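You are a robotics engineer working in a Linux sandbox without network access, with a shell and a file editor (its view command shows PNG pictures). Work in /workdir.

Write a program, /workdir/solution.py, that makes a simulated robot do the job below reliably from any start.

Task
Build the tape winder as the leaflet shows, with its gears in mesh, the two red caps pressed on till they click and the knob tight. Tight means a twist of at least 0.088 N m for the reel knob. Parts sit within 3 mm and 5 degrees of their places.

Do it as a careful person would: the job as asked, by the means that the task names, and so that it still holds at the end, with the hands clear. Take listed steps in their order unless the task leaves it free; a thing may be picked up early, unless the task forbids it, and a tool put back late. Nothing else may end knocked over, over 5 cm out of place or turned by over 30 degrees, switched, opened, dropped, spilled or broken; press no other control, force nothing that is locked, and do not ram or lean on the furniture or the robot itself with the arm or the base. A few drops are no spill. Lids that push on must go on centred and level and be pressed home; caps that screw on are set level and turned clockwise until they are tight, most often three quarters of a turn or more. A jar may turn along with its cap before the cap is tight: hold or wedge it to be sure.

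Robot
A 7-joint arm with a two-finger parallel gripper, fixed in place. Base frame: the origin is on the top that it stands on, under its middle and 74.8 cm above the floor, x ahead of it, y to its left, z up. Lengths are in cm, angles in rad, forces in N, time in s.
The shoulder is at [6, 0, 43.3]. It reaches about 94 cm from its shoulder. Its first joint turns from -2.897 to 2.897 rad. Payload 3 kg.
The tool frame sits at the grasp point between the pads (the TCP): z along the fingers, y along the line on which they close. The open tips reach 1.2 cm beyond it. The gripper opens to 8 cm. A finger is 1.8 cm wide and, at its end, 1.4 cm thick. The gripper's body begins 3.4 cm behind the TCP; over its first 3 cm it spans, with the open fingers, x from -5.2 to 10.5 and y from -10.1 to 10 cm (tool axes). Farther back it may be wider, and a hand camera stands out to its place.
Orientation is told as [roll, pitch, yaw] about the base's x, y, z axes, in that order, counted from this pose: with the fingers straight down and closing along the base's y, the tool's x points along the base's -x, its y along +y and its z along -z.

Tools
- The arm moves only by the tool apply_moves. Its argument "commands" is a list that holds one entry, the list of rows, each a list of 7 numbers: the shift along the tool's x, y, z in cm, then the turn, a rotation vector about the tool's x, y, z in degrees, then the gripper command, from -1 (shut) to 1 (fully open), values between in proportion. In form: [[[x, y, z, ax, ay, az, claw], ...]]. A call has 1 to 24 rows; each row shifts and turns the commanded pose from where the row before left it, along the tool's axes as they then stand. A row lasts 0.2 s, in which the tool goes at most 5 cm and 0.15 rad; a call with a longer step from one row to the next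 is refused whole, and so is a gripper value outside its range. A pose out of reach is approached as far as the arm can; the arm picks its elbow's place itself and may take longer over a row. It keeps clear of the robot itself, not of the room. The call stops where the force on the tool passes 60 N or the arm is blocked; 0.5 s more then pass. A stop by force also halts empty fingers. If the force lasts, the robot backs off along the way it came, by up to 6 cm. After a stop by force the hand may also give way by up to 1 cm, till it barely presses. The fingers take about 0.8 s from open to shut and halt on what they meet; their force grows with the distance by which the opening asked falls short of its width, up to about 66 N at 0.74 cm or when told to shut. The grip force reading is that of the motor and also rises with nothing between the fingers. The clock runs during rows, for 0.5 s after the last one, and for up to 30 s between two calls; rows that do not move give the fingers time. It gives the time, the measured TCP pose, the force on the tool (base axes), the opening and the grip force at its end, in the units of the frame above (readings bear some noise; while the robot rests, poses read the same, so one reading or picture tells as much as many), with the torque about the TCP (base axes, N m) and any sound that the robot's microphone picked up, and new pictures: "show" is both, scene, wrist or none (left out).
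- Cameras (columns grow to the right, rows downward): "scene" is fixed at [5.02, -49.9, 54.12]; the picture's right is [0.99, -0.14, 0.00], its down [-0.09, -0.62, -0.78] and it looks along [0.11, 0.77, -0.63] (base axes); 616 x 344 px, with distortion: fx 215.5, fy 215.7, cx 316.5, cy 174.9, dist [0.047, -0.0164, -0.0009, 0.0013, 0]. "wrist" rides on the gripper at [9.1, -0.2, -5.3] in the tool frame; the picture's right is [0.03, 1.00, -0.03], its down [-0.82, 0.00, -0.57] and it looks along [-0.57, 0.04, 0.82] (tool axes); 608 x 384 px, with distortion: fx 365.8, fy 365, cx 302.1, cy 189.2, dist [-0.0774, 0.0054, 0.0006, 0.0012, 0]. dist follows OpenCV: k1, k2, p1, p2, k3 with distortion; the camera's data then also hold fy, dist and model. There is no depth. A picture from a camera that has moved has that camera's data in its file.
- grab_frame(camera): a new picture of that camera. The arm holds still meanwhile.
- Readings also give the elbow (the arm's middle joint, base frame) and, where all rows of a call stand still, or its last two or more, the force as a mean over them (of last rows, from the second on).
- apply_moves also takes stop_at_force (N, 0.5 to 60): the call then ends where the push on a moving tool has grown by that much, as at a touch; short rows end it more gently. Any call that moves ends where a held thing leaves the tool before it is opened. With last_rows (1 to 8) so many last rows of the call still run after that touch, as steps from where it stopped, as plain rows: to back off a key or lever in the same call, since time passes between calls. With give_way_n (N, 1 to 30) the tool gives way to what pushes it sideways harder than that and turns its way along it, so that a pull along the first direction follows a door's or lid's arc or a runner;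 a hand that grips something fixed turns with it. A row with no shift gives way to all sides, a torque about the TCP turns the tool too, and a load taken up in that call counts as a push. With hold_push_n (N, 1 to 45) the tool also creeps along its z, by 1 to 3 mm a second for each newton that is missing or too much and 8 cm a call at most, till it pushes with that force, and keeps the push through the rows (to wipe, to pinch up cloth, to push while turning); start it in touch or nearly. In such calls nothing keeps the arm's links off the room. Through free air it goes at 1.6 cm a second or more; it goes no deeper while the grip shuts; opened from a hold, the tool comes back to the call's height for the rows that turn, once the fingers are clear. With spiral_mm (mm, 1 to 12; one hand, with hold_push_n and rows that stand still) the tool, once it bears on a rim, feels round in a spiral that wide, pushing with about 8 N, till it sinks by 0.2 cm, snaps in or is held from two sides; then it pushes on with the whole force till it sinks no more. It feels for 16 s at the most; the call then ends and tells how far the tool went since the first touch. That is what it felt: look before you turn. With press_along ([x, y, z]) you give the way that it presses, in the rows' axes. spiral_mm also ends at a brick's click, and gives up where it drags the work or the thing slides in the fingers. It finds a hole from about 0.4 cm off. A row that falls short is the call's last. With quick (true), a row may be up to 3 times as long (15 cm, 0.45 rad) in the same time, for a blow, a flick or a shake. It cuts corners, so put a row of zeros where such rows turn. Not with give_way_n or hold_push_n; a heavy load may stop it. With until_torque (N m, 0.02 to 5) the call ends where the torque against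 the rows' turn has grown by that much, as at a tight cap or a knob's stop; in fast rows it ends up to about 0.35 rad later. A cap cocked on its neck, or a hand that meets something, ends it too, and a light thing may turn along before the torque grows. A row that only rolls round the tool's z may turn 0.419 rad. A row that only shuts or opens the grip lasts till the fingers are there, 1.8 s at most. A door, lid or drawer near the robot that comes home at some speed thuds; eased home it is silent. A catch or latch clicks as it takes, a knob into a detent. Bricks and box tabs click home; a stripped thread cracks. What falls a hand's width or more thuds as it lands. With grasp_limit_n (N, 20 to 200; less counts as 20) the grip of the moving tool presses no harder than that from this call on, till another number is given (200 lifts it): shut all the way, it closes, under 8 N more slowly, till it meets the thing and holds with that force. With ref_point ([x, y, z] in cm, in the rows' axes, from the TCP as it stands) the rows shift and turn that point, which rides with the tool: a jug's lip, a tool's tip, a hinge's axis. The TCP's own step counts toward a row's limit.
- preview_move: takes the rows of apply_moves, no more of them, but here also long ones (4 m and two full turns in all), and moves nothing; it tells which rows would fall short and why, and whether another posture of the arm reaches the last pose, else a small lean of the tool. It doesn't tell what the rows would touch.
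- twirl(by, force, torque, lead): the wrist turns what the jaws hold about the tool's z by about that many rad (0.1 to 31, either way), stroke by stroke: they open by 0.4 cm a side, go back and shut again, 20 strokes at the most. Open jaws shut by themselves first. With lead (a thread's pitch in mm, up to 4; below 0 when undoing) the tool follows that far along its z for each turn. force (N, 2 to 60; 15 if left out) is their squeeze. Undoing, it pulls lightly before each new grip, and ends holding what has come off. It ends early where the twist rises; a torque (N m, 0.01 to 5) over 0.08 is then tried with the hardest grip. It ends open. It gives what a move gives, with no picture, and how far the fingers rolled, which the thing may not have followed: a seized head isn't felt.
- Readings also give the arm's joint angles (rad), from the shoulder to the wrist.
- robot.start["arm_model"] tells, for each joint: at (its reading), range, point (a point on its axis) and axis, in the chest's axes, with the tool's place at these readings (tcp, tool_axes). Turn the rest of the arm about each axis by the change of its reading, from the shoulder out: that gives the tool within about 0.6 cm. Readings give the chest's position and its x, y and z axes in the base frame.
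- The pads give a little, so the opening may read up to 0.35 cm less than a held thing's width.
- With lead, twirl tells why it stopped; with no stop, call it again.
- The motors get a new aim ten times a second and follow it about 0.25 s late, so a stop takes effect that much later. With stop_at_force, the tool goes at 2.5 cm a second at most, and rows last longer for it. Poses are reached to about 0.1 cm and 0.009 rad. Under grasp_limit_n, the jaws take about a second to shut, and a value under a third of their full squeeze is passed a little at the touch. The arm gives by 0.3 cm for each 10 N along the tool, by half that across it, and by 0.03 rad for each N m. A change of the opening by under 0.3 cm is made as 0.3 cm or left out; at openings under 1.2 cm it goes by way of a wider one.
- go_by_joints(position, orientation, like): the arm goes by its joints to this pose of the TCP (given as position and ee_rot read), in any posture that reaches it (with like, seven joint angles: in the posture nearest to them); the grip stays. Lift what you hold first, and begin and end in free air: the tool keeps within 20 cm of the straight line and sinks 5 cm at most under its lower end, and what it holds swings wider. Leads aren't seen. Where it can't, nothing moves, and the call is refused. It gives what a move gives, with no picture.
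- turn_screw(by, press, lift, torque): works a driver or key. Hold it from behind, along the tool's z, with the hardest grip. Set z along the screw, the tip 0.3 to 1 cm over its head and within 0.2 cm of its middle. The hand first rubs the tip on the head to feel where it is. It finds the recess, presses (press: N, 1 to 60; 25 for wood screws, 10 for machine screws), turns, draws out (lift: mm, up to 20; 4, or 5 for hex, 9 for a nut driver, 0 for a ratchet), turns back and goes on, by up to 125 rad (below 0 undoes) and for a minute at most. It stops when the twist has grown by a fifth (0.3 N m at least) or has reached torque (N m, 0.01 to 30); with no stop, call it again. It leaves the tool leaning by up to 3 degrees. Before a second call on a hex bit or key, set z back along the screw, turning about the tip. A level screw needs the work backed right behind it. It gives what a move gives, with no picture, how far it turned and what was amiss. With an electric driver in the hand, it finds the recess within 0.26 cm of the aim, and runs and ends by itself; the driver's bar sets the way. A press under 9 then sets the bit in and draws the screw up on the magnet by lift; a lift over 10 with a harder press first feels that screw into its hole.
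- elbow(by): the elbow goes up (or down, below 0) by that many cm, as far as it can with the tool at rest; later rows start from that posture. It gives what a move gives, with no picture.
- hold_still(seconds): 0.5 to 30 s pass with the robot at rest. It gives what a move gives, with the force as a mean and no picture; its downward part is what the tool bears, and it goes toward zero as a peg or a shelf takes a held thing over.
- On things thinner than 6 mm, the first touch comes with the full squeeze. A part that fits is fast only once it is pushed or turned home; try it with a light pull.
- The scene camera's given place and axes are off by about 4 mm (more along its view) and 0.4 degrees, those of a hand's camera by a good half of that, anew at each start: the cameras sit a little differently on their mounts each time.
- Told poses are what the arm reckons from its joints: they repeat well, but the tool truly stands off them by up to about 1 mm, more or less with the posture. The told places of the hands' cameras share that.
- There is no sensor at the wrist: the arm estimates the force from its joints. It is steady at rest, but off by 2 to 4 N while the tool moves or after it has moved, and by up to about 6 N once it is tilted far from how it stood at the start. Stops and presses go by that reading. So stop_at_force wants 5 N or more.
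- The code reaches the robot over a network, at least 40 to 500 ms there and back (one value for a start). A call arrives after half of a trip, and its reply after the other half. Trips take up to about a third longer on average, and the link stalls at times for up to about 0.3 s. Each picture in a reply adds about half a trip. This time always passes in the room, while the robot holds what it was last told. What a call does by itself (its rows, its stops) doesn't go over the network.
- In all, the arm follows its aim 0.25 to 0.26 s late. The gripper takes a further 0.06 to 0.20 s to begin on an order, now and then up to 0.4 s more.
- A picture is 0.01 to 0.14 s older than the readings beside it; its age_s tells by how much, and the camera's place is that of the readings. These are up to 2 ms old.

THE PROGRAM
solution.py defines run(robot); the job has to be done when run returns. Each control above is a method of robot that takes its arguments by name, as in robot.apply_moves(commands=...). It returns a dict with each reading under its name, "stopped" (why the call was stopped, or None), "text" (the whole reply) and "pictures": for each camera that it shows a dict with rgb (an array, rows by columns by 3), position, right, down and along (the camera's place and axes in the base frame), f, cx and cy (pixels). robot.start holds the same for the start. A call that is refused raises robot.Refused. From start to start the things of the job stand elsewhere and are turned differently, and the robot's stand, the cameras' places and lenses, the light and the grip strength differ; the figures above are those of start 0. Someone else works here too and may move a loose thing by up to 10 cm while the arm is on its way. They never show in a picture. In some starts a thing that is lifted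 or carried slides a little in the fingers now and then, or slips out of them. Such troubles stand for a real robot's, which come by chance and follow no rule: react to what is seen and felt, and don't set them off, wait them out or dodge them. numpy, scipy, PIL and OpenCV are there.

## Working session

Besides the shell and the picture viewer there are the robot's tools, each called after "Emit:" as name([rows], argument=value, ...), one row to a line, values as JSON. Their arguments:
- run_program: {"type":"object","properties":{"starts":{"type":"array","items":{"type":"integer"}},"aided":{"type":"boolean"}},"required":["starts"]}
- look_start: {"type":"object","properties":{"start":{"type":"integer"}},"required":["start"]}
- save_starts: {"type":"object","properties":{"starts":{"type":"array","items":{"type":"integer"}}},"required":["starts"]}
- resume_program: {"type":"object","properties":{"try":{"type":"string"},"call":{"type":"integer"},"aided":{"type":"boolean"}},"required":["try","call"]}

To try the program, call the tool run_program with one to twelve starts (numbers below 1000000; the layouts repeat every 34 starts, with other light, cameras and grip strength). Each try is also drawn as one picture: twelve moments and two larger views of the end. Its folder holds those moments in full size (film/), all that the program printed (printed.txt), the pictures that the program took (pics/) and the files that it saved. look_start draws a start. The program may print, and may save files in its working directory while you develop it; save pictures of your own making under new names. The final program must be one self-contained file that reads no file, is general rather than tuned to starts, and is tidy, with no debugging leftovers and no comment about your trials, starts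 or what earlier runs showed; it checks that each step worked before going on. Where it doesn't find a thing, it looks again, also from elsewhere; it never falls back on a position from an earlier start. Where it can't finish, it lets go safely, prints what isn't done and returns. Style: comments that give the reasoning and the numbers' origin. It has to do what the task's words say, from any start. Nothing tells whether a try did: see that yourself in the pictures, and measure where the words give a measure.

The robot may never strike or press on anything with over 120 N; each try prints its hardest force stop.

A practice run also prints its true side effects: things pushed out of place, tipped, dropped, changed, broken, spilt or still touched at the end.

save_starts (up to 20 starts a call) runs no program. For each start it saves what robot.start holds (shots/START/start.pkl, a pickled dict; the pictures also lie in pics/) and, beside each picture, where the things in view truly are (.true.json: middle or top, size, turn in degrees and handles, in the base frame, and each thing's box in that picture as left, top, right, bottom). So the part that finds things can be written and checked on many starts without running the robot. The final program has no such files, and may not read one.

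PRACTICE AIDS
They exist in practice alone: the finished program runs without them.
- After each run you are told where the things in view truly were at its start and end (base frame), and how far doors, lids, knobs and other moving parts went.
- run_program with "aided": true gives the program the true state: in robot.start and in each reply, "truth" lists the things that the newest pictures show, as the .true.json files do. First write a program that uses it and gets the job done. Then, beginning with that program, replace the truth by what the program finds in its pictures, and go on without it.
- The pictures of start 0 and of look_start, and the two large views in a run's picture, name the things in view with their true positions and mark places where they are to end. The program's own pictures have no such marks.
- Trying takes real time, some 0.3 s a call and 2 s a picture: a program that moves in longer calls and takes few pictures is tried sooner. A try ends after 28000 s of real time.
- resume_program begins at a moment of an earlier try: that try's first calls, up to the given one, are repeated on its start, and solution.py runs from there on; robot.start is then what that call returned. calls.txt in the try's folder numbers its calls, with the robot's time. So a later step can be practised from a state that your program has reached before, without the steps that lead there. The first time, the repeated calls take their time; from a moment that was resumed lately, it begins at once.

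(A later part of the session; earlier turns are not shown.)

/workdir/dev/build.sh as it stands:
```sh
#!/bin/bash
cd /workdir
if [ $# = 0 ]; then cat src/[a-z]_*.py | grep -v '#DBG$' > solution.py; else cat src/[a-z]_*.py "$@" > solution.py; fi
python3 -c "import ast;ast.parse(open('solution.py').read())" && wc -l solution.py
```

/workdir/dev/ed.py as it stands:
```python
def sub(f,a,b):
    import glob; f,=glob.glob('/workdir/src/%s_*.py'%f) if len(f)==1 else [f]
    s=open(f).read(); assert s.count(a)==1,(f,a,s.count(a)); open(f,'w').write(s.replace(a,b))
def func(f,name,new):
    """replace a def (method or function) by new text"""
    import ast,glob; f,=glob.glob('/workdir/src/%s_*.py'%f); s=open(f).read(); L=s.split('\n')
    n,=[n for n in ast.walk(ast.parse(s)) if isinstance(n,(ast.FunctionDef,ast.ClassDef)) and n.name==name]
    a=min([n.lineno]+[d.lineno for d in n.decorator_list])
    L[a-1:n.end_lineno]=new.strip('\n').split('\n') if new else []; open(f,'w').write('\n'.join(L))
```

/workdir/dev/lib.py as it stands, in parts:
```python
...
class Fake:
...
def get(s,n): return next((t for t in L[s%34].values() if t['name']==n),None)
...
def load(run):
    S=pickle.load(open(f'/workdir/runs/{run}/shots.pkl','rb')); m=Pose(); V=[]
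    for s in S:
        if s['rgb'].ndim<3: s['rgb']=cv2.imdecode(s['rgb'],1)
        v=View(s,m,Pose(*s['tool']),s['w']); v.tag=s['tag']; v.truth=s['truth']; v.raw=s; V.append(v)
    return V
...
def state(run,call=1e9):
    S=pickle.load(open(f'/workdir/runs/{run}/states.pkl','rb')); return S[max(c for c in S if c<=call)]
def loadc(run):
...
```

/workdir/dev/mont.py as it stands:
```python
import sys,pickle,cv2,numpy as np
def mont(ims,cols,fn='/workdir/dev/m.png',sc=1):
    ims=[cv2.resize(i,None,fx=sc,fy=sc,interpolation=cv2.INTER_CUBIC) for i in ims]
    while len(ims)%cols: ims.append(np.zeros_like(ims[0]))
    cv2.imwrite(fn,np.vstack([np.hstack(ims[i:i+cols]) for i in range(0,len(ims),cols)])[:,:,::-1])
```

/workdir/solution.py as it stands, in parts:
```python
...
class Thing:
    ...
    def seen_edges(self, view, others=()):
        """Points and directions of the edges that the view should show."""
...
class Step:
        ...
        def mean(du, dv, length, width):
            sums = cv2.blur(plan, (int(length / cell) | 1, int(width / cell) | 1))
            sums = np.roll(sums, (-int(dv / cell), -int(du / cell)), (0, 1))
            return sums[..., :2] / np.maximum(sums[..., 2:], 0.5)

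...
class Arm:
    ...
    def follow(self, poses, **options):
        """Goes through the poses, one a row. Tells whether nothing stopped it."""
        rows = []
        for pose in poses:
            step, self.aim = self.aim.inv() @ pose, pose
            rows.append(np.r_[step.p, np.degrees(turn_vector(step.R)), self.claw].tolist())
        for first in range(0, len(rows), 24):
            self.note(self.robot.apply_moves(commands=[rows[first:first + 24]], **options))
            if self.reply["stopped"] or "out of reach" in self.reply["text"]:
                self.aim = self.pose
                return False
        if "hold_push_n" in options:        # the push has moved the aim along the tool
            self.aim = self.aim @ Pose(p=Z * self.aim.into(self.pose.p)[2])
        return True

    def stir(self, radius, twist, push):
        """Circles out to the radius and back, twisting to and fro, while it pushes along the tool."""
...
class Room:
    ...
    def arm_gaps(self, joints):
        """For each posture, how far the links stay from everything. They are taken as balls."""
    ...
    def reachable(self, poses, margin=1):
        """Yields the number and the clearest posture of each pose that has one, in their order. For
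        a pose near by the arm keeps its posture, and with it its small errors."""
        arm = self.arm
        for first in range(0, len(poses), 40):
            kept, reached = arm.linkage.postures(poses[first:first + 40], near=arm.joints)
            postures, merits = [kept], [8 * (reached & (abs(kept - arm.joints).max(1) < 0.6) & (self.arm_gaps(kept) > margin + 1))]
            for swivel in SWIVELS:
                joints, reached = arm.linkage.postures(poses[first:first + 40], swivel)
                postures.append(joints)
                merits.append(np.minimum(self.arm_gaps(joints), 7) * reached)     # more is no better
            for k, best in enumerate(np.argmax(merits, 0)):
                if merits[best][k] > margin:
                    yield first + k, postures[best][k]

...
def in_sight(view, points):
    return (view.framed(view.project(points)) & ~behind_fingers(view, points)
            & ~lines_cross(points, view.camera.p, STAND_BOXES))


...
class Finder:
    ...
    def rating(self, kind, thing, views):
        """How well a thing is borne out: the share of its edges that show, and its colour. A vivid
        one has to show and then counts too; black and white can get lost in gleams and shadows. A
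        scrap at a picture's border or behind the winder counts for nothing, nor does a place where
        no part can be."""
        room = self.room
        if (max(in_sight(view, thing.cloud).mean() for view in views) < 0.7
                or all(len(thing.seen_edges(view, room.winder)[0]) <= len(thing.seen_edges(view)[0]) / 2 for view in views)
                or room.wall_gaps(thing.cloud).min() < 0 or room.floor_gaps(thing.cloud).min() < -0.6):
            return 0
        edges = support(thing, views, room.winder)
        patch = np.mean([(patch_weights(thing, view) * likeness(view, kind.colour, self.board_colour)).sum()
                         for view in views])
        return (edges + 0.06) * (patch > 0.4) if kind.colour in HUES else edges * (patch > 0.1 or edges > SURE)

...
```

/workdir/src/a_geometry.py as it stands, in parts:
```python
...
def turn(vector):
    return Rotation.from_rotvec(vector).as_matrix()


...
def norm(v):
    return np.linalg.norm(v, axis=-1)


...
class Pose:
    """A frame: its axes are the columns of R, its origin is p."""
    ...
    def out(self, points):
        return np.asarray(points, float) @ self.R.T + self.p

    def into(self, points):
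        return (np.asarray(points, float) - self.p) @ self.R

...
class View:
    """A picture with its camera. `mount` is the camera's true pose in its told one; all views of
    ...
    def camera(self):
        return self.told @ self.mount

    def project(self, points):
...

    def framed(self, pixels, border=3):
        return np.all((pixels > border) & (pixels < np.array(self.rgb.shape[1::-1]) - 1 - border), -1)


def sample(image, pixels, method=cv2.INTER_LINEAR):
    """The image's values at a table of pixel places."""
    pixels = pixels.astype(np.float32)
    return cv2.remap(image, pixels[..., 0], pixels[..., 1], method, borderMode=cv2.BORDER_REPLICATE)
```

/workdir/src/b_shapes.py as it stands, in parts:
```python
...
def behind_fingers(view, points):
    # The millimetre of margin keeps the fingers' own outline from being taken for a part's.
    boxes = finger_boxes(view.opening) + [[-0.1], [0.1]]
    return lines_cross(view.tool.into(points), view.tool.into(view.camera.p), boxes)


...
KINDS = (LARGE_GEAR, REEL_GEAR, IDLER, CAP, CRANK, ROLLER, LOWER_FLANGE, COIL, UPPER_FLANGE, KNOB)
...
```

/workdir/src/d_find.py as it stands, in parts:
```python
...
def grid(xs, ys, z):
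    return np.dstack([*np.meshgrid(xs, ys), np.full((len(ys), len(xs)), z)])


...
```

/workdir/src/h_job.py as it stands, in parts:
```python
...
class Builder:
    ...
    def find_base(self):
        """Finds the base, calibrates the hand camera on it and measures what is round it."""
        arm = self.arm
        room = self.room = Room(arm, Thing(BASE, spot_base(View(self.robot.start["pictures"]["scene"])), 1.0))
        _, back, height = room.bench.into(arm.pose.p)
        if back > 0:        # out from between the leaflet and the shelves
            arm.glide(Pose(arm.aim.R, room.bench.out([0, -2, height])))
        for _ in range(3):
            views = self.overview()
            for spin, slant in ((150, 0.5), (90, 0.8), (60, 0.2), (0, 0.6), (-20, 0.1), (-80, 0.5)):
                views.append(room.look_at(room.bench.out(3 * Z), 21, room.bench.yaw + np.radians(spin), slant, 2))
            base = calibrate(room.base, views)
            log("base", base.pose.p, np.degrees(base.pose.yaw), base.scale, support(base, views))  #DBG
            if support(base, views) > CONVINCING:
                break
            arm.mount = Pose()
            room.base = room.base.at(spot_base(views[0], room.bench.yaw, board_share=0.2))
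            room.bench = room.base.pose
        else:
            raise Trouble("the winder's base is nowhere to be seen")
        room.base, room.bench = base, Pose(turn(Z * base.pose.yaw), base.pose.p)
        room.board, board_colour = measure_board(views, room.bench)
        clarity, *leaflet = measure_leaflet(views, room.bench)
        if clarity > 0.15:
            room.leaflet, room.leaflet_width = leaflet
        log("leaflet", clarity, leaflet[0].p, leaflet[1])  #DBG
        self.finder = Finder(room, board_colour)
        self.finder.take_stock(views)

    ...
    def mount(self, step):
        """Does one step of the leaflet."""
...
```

```bash
cd /workdir && sed -n 86,200p runs/032_start141/log.txt | cut -c1-170
```

```text
[211]   base 0.379 1 [ 0.    0.   -0.03] [-0.08  0.03  0.15]
[211]   gear -0.076 0.000
[211]   gear 0.215 0.508
[211]   check 0.478 [ 0.03 -0.03  0.03] 0.790
[211] crank
[219]   close 0.470 [23.64 20.12  1.8 ] [ 0.   -0.01  0.01] 0.133 detour 0.400
[226]   grip [ 0.04  0.   -0.01] -0.094 35.900
[233]   put down [39.47 16.97  1.81] 0.195
[239]   close 0.563 [39.52 16.96  1.72] [ 0.05 -0.01 -0.03] 0.693 detour 0.000
[245]   grip [0.03 0.   0.04] -0.099 36.000
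[246]   mount gaps 0.690 1.594 3.094
[253]   held 0.387 [-0.05  0.03 -0.02] [-0.03 -0.04  0.06] 2.610
[253]   base 0.381 1 [-0.06 -0.09 -0.03] [-0.06  0.09 -0.22]
[253]   gear 0.153 0.564
[253]   gear 0.512 0.445
[256]   over [-0.01  0.01  0.24]
[257]   down [-0.    0.03  0.06] [ 1.7  0.3 -0.1] 2.610 35.800
[263]   base 0.367 1 [ 0.    0.01 -0.04] [-0.04  0.07  0.18]
[263]   gear 0.329 0.569
[263]   gear 0.349 0.488
[263]   check 0.462 [0.01 0.05 0.1 ] 3.492
[263] red cap
[270]   close 0.744 [60.75 34.69  0.56] [0.01 0.02 0.  ] 0.134 detour 0.000
[276]   grip [-0.02 -0.02 -0.06] -0.105 35.800
[277]   mount gaps 0.170 2.535 0.050
[284]   held 0.368 [-0.02  0.03 -0.11] [-0.   -0.22 -0.  ] 1.400
[284]   base 0.394 1 [ 0.01  0.03 -0.  ] [-0.06 -0.01 -0.01]
[284]   gear 0.313 0.538
[284]   gear 0.445 0.461
[287]   over [-0.01  0.03  0.23]
[288]   down [-0.01  0.02  0.23] [ 0.5  0.6 -0.1] 1.400 36.400
[293]   press [ 0.02 -0.01  0.31] [ 2.3 -1.4  2.3] []
[294]   press [ 0.05 -0.    0.3 ] [ 1.4 -2.4  7.1] []
[295]   press [ 0.06 -0.    0.28] [-0.1 -3.8 12.9] []
[296]   press [0.05 0.01 0.27] [-0.1 -6.2 18.3] []
[297]    ! apply_moves snap None False [36.76 29.29  7.51]
[297]   press [ 0.03 -0.    0.17] [-1.2 -6.7 22.1] ['snap']
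[301]   base 0.444 1 [-0.01 -0.01 -0.05] [ 0.03 -0.05  0.16]
[301]   gear 3.670 0.475
[301]   gear 0.193 0.436
[301]   check 0.462 [0.06 0.03 0.06] 0.802
[301] lower flange
[308]   close 0.717 [69.27 48.79  0.67] [0.01 0.03 0.06] 13.426 detour 0.422
[314]   grip [-0.04 -0.05  0.  ] -0.108 35.700
[322]   put down [62.46 37.29  0.92] 0.081
[329]   close 0.753 [62.49 37.32  0.89] [0.03 0.03 0.01] 0.190 detour 0.000
[335]   grip [ 0.01 -0.07  0.05] -0.118 35.900
[336]   mount gaps 0.645 1.265 0.601
[342]   held 0.545 [0.06 0.02 0.04] [0.1  0.29 0.36] 2.290
[342]   base 0.588 1 [ 0.12  0.04 -0.1 ] [ 0.   -0.02 -0.08]
[342]   gear 3.727 0.540
[342]   gear 0.377 0.438
[345]   over [ 0.01 -0.01  0.25]
[347]   down [-0.05  0.02  0.08] [ 0.6  0.1 -0.3] 2.290 36.000
[353]   base 0.459 1 [-0.01 -0.01 -0.1 ] [-0.04 -0.04  0.04]
[353]   gear 3.582 0.599
[353]   gear 0.377 0.168
[353]   check 0.681 [-0.   -0.02  0.13] 0.054
[353] tape coil
[358]   close 0.462 [77.53 32.85  0.65] [0.02 0.   0.1 ] 23.393 detour 0.584
[365]   gently 0.060 0.085 0.000
[367]   gently 0.030 0.085 0.000
[369]   gently 0.000 -0.005 0.200
[371]   gently -0.030 -0.005 0.300
[373]   gently -0.060 0.005 0.000
[375]   gently -0.090 -0.045 1.700
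[375]   grip [-0.04  0.04 -0.07] -0.045 1.700
[383]   put down [40.43 15.31  0.85] 5.642
[390]   close 0.651 [40.55 15.64  0.69] [ 0.11  0.33 -0.02] 0.443 detour 0.000
[397]   gently 0.060 0.025 0.000
[399]   gently 0.030 0.025 0.100
[401]   gently 0.000 0.025 0.100
[403]   gently -0.030 -0.065 0.500
[405]   gently -0.060 -0.065 0.100
[407]   gently -0.090 -0.065 0.100
[409]   gently -0.120 -0.135 1.100
[409]   grip [0.01 0.07 0.06] -0.135 1.100
[410]   mount gaps 0.051 1.330 0.050
[417]   held 0.251 [-0.06 -0.06 -0.13] [ 0.1  -5.41  1.13] 4.680
[417]   base 0.530 1 [-0.02  0.01 -0.07] [-0.03 -0.08 -0.07]
[417]   gear 3.788 0.616
[417]   gear 0.377 0.010
[420]   over [-0.03  0.02  0.23]
[422]   down [-0.06  0.   -0.12] [1.6 2.5 4.1] 4.700 0.800
[427]   base 0.457 1 [-0.01 -0.01 -0.08] [-0.02 -0.06  0.03]
[427]   gear 3.726 0.596
[427]   gear 0.377 0.103
[427]   check 0.710 [-0.06  0.07  0.09] 0.254
[427] upper flange
[432]   close 0.651 [58.94 27.49  0.65] [ 0.02  0.02 -0.04] 0.424 detour 0.000
[438]   grip [-0.02 -0.06 -0.06] -0.116 36.200
[439]   mount gaps 0.441 3.085 0.050
[445]   held 0.481 [-0.02  0.04 -0.05] [ 0.    0.79 -0.  ] 1.890
[445]   base 0.534 1 [-0.01 -0.01 -0.07] [-0.02 -0.02 -0.12]
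[445]   gear 3.903 0.611
[445]   gear 0.377 0.007
[448]   over [-0.   -0.01  0.25]
[449]   down [0.01 0.05 0.12] [1.5 2.  1.6] 1.890 36.600
[454]   base 0.469 1 [ 0.05  0.03 -0.08] [ 0.04 -0.01  0.15]
[454]   gear 3.758 0.595
[454]   gear 0.377 0.007
[454]   check 0.500 [-0.03  0.01  0.07] 0.428
[454] reel knob
[459]   close 0.364 [50.74 17.94  0.62] [ 0.05  0.07 -0.06] 2.826 detour 0.000
[465]   grip [0.04 0.01 0.01] -0.019 35.600
[466]   mount gaps 0.898 4.258 0.047
[472]   held 0.446 [-0.04  0.02 -0.1 ] [ 0.06 -1.75 -1.31] 2.740
[472]   base 0.514 1 [-0.01 -0.   -0.07] [ 0.05 -0.01  0.03]
[472]   gear 3.750 0.595
[472]   gear 0.377 0.005
[475]   over [-0.02 -0.01  0.26]
[477]   down [-0.01  0.02  0.82] [ 1.6 -2.7  7.1] 2.720 36.300
[481]   twirl [ 0.01 -0.09  0.04] 179.370 2.897 [ 0.79  0.57 -0.04  2.34  0.07  0.24  0.4 ] [7.2] None
[484]   twirl [-0.07 -0.06 -0.08] 179.255 2.897 [ 0.72  0.57  0.    2.34 -0.04  0.24  0.49] [8.28] None
[487]   twirl [-0.04 -0.07 -0.12] 179.771 2.897 [ 0.69  0.58  0.03  2.34 -0.06  0.22  0.49] [8.91] None
```

View /workdir/runs/032_start141/film.png

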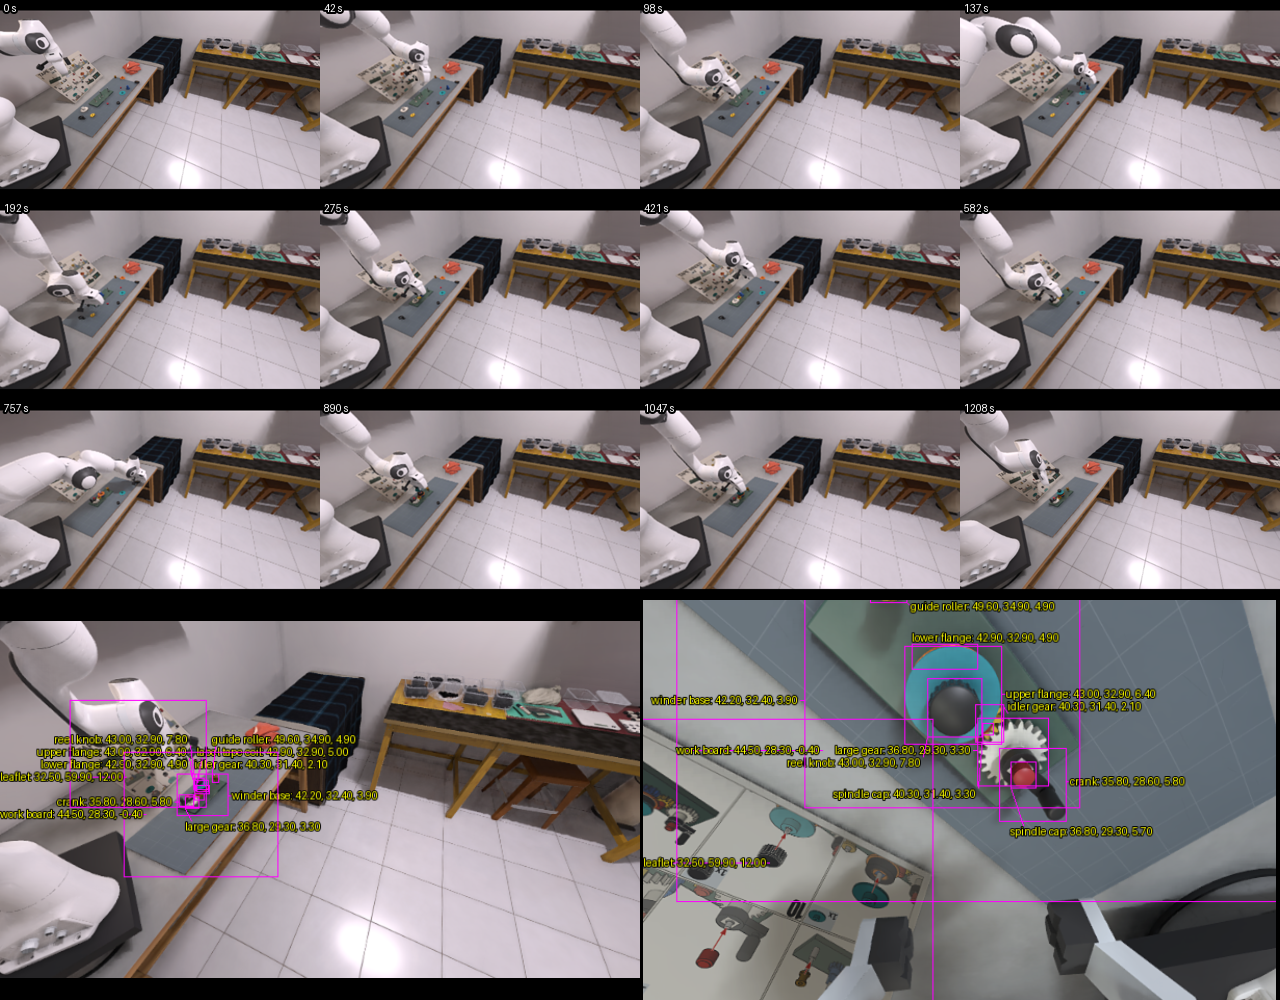

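```bash
cd /workdir/dev && cat > unused.py <<'E'
import ast,re,collections
src=open('/workdir/solution.py').read(); t=ast.parse(src)
loads=collections.Counter()
for n in ast.walk(t):
    if isinstance(n,ast.Name) and isinstance(n.ctx,ast.Load): loads[n.id]+=1
    if isinstance(n,ast.Attribute) and isinstance(n.ctx,ast.Load): loads[n.attr]+=1
for n in ast.walk(t):
    if isinstance(n,(ast.FunctionDef,ast.ClassDef)) and not loads[n.name] and not n.name.startswith('__'): print('unused def',n.name)
    if isinstance(n,ast.Attribute) and isinstance(n.ctx,ast.Store) and not loads[n.attr]: print('unused attr',n.attr,n.lineno)
    if isinstance(n,ast.alias) and not loads[n.asname or n.name]: print('unused import',n.name)
for n in t.body:
    if isinstance(n,ast.Assign):
        for m in ast.walk(n):
            if isinstance(m,ast.Name) and isinstance(m.ctx,ast.Store) and not loads[m.id]: print('unused const',m.id)
for f in ast.walk(t):
    if isinstance(f,ast.FunctionDef):
        L={m.id for m in ast.walk(f) if isinstance(m,ast.Name) and isinstance(m.ctx,ast.Load)}
        for m in ast.walk(f):
            if isinstance(m,ast.Name) and isinstance(m.ctx,ast.Store) and m.id not in L and m.id!='_': print('unused local',f.name,m.id)
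        for a in f.args.args:
            if a.arg not in L and a.arg!='self': print('unused arg',f.name,a.arg)
import builtins
stores={n.id for n in ast.walk(t) if isinstance(n,ast.Name) and isinstance(n.ctx,ast.Store)}|{n.name for n in ast.walk(t) if isinstance(n,(ast.FunctionDef,ast.ClassDef,ast.ExceptHandler))}|{n.arg for n in ast.walk(t) if isinstance(n,ast.arg)}|{n.asname or n.name for n in ast.walk(t) if isinstance(n,ast.alias)}
for n in ast.walk(t):
    if isinstance(n,ast.Name) and n.id not in stores and not hasattr(builtins,n.id): print('UNDEFINED',n.id,n.lineno)
for k,l in enumerate(src.splitlines()):
    if len(l)>120: print('long',k+1)
E
python3 - <<'E'
from ed import *
sub('f','''            postures, merits = [kept], [8 * (reached & (abs(kept - arm.joints).max(1) < 0.6) & (self.arm_gaps(kept) > margin + 1))]
''','''            near_by = reached & (abs(kept - arm.joints).max(1) < 0.6)
            postures, merits = [kept], [8 * (near_by & (self.arm_gaps(kept) > margin + 1))]
''')
sub('g','''        if (max(in_sight(view, thing.cloud).mean() for view in views) < 0.7
                or all(len(thing.seen_edges(view, room.winder)[0]) <= len(thing.seen_edges(view)[0]) / 2 for view in views)
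''','''        if (max(in_sight(view, thing.cloud).mean() for view in views) < 0.7
                or all(len(thing.seen_edges(view, room.winder)[0]) <= len(thing.seen_edges(view)[0]) / 2
                       for view in views)
''')
sub('h','''                return True
            except Trouble as trouble:
''','''                return True
            except (Trouble, self.robot.Refused) as trouble:
''')
E
cd .. && dev/build.sh && python3 dev/unused.py; ls shots | head -50 | tr '\n' ' '; ls shots/5 shots/5/pics
```

```text
1790 solution.py
unused def run
unused def on_level
unused const KINDS
0 1 10 11 12 13 14 15 16 17 18 19 2 20 21 22 23 24 25 26 27 28 29 3 30 31 32 33 34 35 4 5 6 68 7 8 9 shots/5:
pics
start.pkl

shots/5/pics:
000_scene.json
000_scene.png
000_scene.true.json
000_wrist.json
000_wrist.png
000_wrist.true.json
```

```bash
cd /workdir && python3 - <<'E'
import json,glob
d=json.load(open(glob.glob('shots/5/pics/*scene*.true.json')[0]))
d=d if isinstance(d,list) else d.get('things',d)
for t in d:
    if 'leaf' in json.dumps(t): print(t)
E
cat dev/lib.py | head -60
```

```text
{'name': 'leaflet', 'centre': [32.5, 59.9, 12.0], 'size': [40.8, 18.7, 25.8], 'yaw': 39.0, 'tilt': 0, 'foot_top_z': [-0.8, 24.9], 'box': [384, 79, 468, 174]}
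import glob,pickle,time,sys
for _f in sorted(glob.glob('/workdir/src/[a-z]_*.py')): exec(compile(open(_f).read(),_f,'exec'))
from mont import mont
def log(*a): print(*a)
def show(*a): pass
def checkpoint(*a): pass
np.set_printoptions(precision=2,suppress=True,linewidth=170)
class Fake:
    class Refused(Exception): pass
    def __init__(s,n): s.start=pickle.load(open(f'/workdir/shots/{n if n<36 else n%34}/start.pkl','rb'))
L=pickle.load(open('/workdir/dev/layouts.pkl','rb'))
def get(s,n): return next((t for t in L[s%34].values() if t['name']==n),None)
class KinArm(Arm):
    false_alarm=False
    log=False
    def glide(s,goal,speed=0,**k):
        (q,),(ok,)=s.linkage.postures([goal],near=s.joints)
        if s.log and norm(goal.p-s.aim.p)>0: print('glide',goal.p,ok)
        if ok: s.joints=q; s.aim=s.pose=goal
        return ok
    def swing(s,goal,q):
        if s.log: print('swing',goal.p,q)
        s.joints=q; s.aim=s.pose=goal; return True
    def look(s): return None
    def jaws(s,o,**k): s.opening=o
def kin(n):
    arm=KinArm(Fake(n)); b=get(n,'winder base')
    if b is None:
        w=get(n,'work board'); P=Pose(turn(Z*np.radians(w['yaw'])),[*w['centre'][:2],w['foot_top_z'][1]]); P.p=P.out([0,4.8,0]); sc=1
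    else: P=Pose(turn(Z*np.radians(b['yaw'])),[*b['centre'][:2],b['foot_top_z'][0]]); sc=b['size'][0]/20
    room=Room(arm,Thing(BASE,P,sc)); at=room.bench.into(arm.pose.p)
    if at[1]>0: arm.glide(Pose(arm.aim.R,room.bench.out([0,-2,at[2]])))
    return arm,room
def load(run):
    S=pickle.load(open(f'/workdir/runs/{run}/shots.pkl','rb')); m=Pose(); V=[]
    for s in S:
        if s['rgb'].ndim<3: s['rgb']=cv2.imdecode(s['rgb'],1)
        v=View(s,m,Pose(*s['tool']),s['w']); v.tag=s['tag']; v.truth=s['truth']; v.raw=s; V.append(v)
    return V
def overlay(v,things,k=2,others=(),col=(255,0,255)):
    im=cv2.resize(v.rgb,None,fx=k,fy=k,interpolation=cv2.INTER_CUBIC)
    for t in things:
        for x,y in (v.project(t.seen_edges(v,others)[0])+.5)*k-.5: im[int(round(y)),int(round(x))]=col
    return im
def crop(v,t,k=3,size=110,others=()):
    im=overlay(v,[t],k,others,(0,255,0)); c=(v.project(t.middle)+.5)*k
    return cv2.getRectSubPix(im,(size*k,size*k),(float(round(c[0]))+.5,float(round(c[1]))+.5))
NAMES={'large gear':LARGE_GEAR,'idler gear':IDLER,'reel gear':REEL_GEAR,'crank':CRANK,'lower flange':LOWER_FLANGE,'label tape coil':COIL,'upper flange':UPPER_FLANGE,'guide roller':ROLLER,'spindle cap':CAP,'reel knob':KNOB}
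def truths(V,sc):
    D={}
    for v in V:
        for t in v.truth or []:
            if t['name'] in NAMES and not any(k[0]==t['name'] and norm(np.array(k[1])-t['centre'])<1 for k in D): D[t['name'],tuple(t['centre'])]=t
    out=[]
    for t in D.values():
        k=NAMES[t['name']]; P=Pose(turn(Z*np.radians(t['yaw'])),t['centre']); P.p=P.out(-k.shape.middle*sc)
        out.append((k,Thing(k.shape,P,sc),t))
    return sorted(out,key=lambda o:KINDS.index(o[0]))
def calibrated(r):
    V=load(r); R,p,s,mR,mp=pickle.load(open('/workdir/dev/calib.pkl','rb'))[r]; V[0].mount.R,V[0].mount.p=mR,mp
```

```bash
cd /workdir/dev && python3 - <<'E'
import re
p='/workdir/src/a_geometry.py'; s=open(p).read()
a=s.index('    def on_level'); b=s.index('    def framed')
s=s[:a]+s[b:]; open(p,'w').write(s)
p='/workdir/src/b_shapes.py'; s=open(p).read()
s=re.sub(r'(KINDS = .*)\n',r'\1  #DBG\n',s); open(p,'w').write(s)
E
./build.sh && python3 unused.py; cat mont.py; cat > t40.py <<'E'
from lib import *
import os
ims=[]
for d in sorted(glob.glob('/workdir/runs/03[12]_*')):
    r=os.path.basename(d); V=load(r)[:12]; S=pickle.load(open(d+'/states.pkl','rb')); S=S[min(S)]
    V[0].mount.R,V[0].mount.p=S['mount']
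    P=Pose(*S['bench'])@Pose(*S['leaflet'])@Pose(turn(X*(np.pi/2-0.61)))
    pts=P.out(grid(np.arange(-22,22,.07),np.arange(31,-1,-.07),0))
    best=np.zeros(pts.shape,np.uint8); bd=np.full(pts.shape[:2],1e9)
    for v in V:
        px=v.project(pts); ok=v.framed(px)&(v.camera.into(pts)[...,2]>1); ok[ok]=~behind_fingers(v,pts[ok])
        d_=norm(pts-v.camera.p)**2/np.maximum(abs((v.camera.p-P.p)@P.R[:,2]),1); ok&=d_<bd
        best[ok]=sample(v.rgb,px)[ok]; bd[ok]=d_[ok]
    cv2.putText(best,r,(5,20),0,.6,(255,255,0),2); ims.append(((bd<1e8).mean(),best))
ims.sort(key=lambda t:-t[0]); print([round(i[0],2) for i in ims])
I=[i[1] for i in ims[:9]]
cv2.imwrite('/tmp/leaf.png',np.vstack([np.hstack(I[k:k+3]) for k in (0,3,6)])[...,::-1])
E
python3 t40.py
```

```text
1781 solution.py
unused def run
import sys,pickle,cv2,numpy as np
def mont(ims,cols,fn='/workdir/dev/m.png',sc=1):
    ims=[cv2.resize(i,None,fx=sc,fy=sc,interpolation=cv2.INTER_CUBIC) for i in ims]
    while len(ims)%cols: ims.append(np.zeros_like(ims[0]))
    cv2.imwrite(fn,np.vstack([np.hstack(ims[i:i+cols]) for i in range(0,len(ims),cols)])[:,:,::-1])
[np.float64(0.42), np.float64(0.42), np.float64(0.42), np.float64(0.4), np.float64(0.4), np.float64(0.39), np.float64(0.39), np.float64(0.38), np.float64(0.38), np.float64(0.36), np.float64(0.35), np.float64(0.35), np.float64(0.33), np.float64(0.33), np.float64(0.32), np.float64(0.32), np.float64(0.31), np.float64(0.31), np.float64(0.31), np.float64(0.3), np.float64(0.3), np.float64(0.29), np.float64(0.28), np.float64(0.28)]
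```

View /tmp/leaf.png

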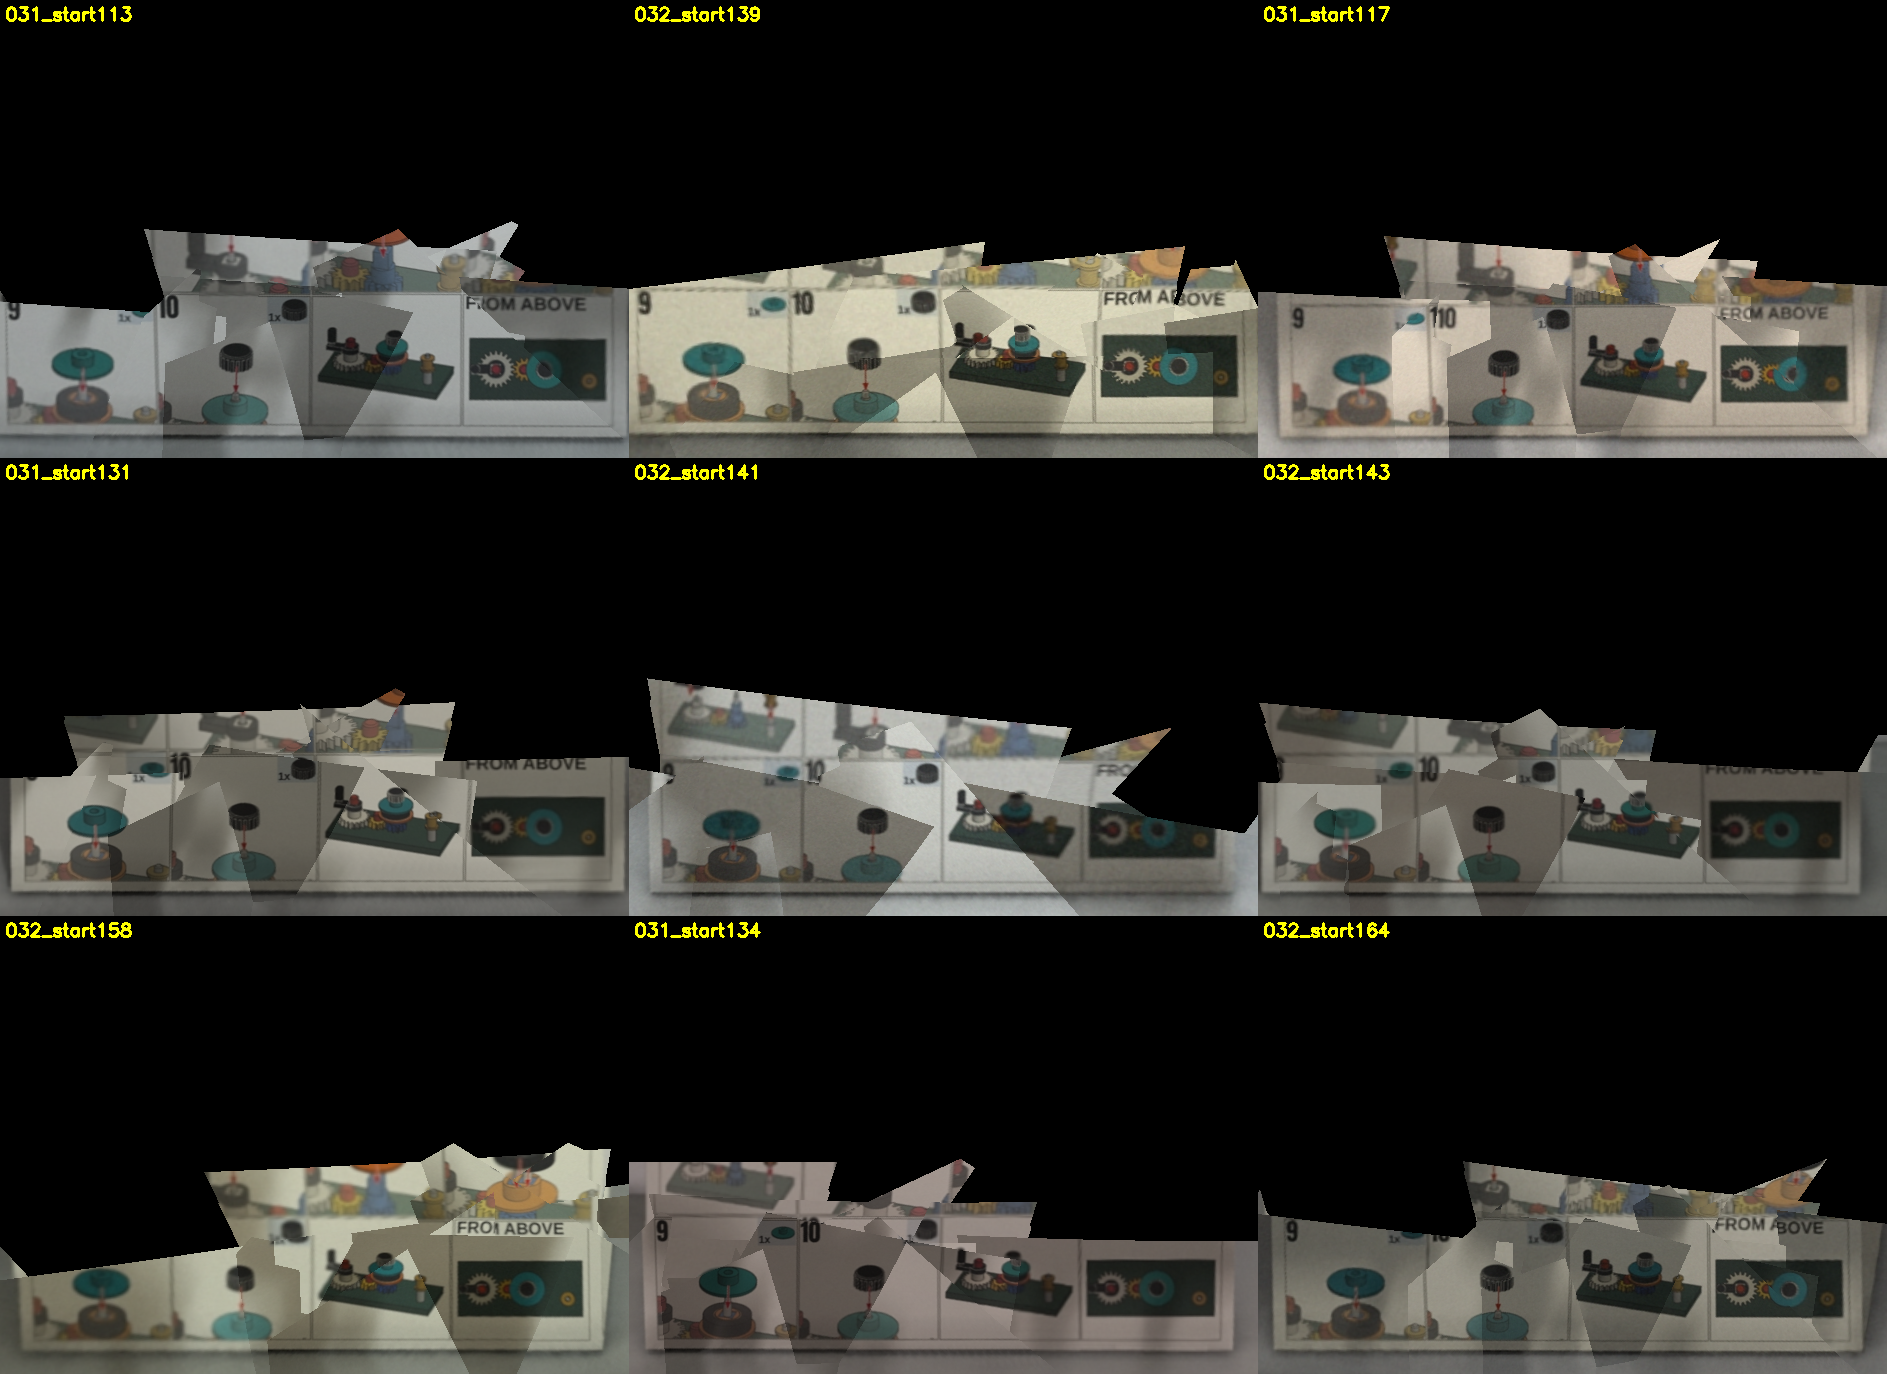

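```bash
cd /workdir/dev && cat > t41.py <<'E'
from lib import *
import json
ims=[]
for n in range(36):
    st=Fake(n).start; best=None
    for cam in ('scene',):
        d=json.load(open(f'/workdir/shots/{n}/pics/000_{cam}.true.json')); d=d if isinstance(d,list) else d.get('things',d)
        t=[t for t in d if t['name']=='leaflet']
        if not t: continue
        t=t[0]; v=View(st['pictures'][cam])
        P=Pose(turn(Z*np.radians(t['yaw']))@turn(X*(np.pi/2-0.61)),t['centre'])
        pts=P.out(grid(np.arange(-22,22,.14),np.arange(17,-17,-.14),0))
        im=sample(v.rgb,v.project(pts),cv2.INTER_CUBIC).astype(np.float32); im=np.uint8(np.clip(im/np.percentile(im[40:-40,40:-40].reshape(-1,3),80,axis=0)*215,0,255))
        cv2.putText(im,str(n),(5,20),0,.6,(255,0,0),2); ims.append(im)
mont(ims,6,'/tmp/leaf.png')
E
python3 t41.py; ls ../runs | head -40 | tr '\n' ' '
```

```text
002_start1 004_start0 005_start0 006_start0 007_start0 008_start1 008_start2 009_start18 010_start18 011_start10 011_start12 011_start18 011_start2 011_start22 011_start23 011_start3 011_start4 011_start5 011_start6 012_start0 012_start6 013_start0 013_start1 013_start18 013_start22 013_start6 013_start7 014_start1 015_start1 016_start1 017_start1 017_start13 017_start18 017_start22 017_start6 017_start7 018_start7 019_start7 020_start1 020_start22 
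```

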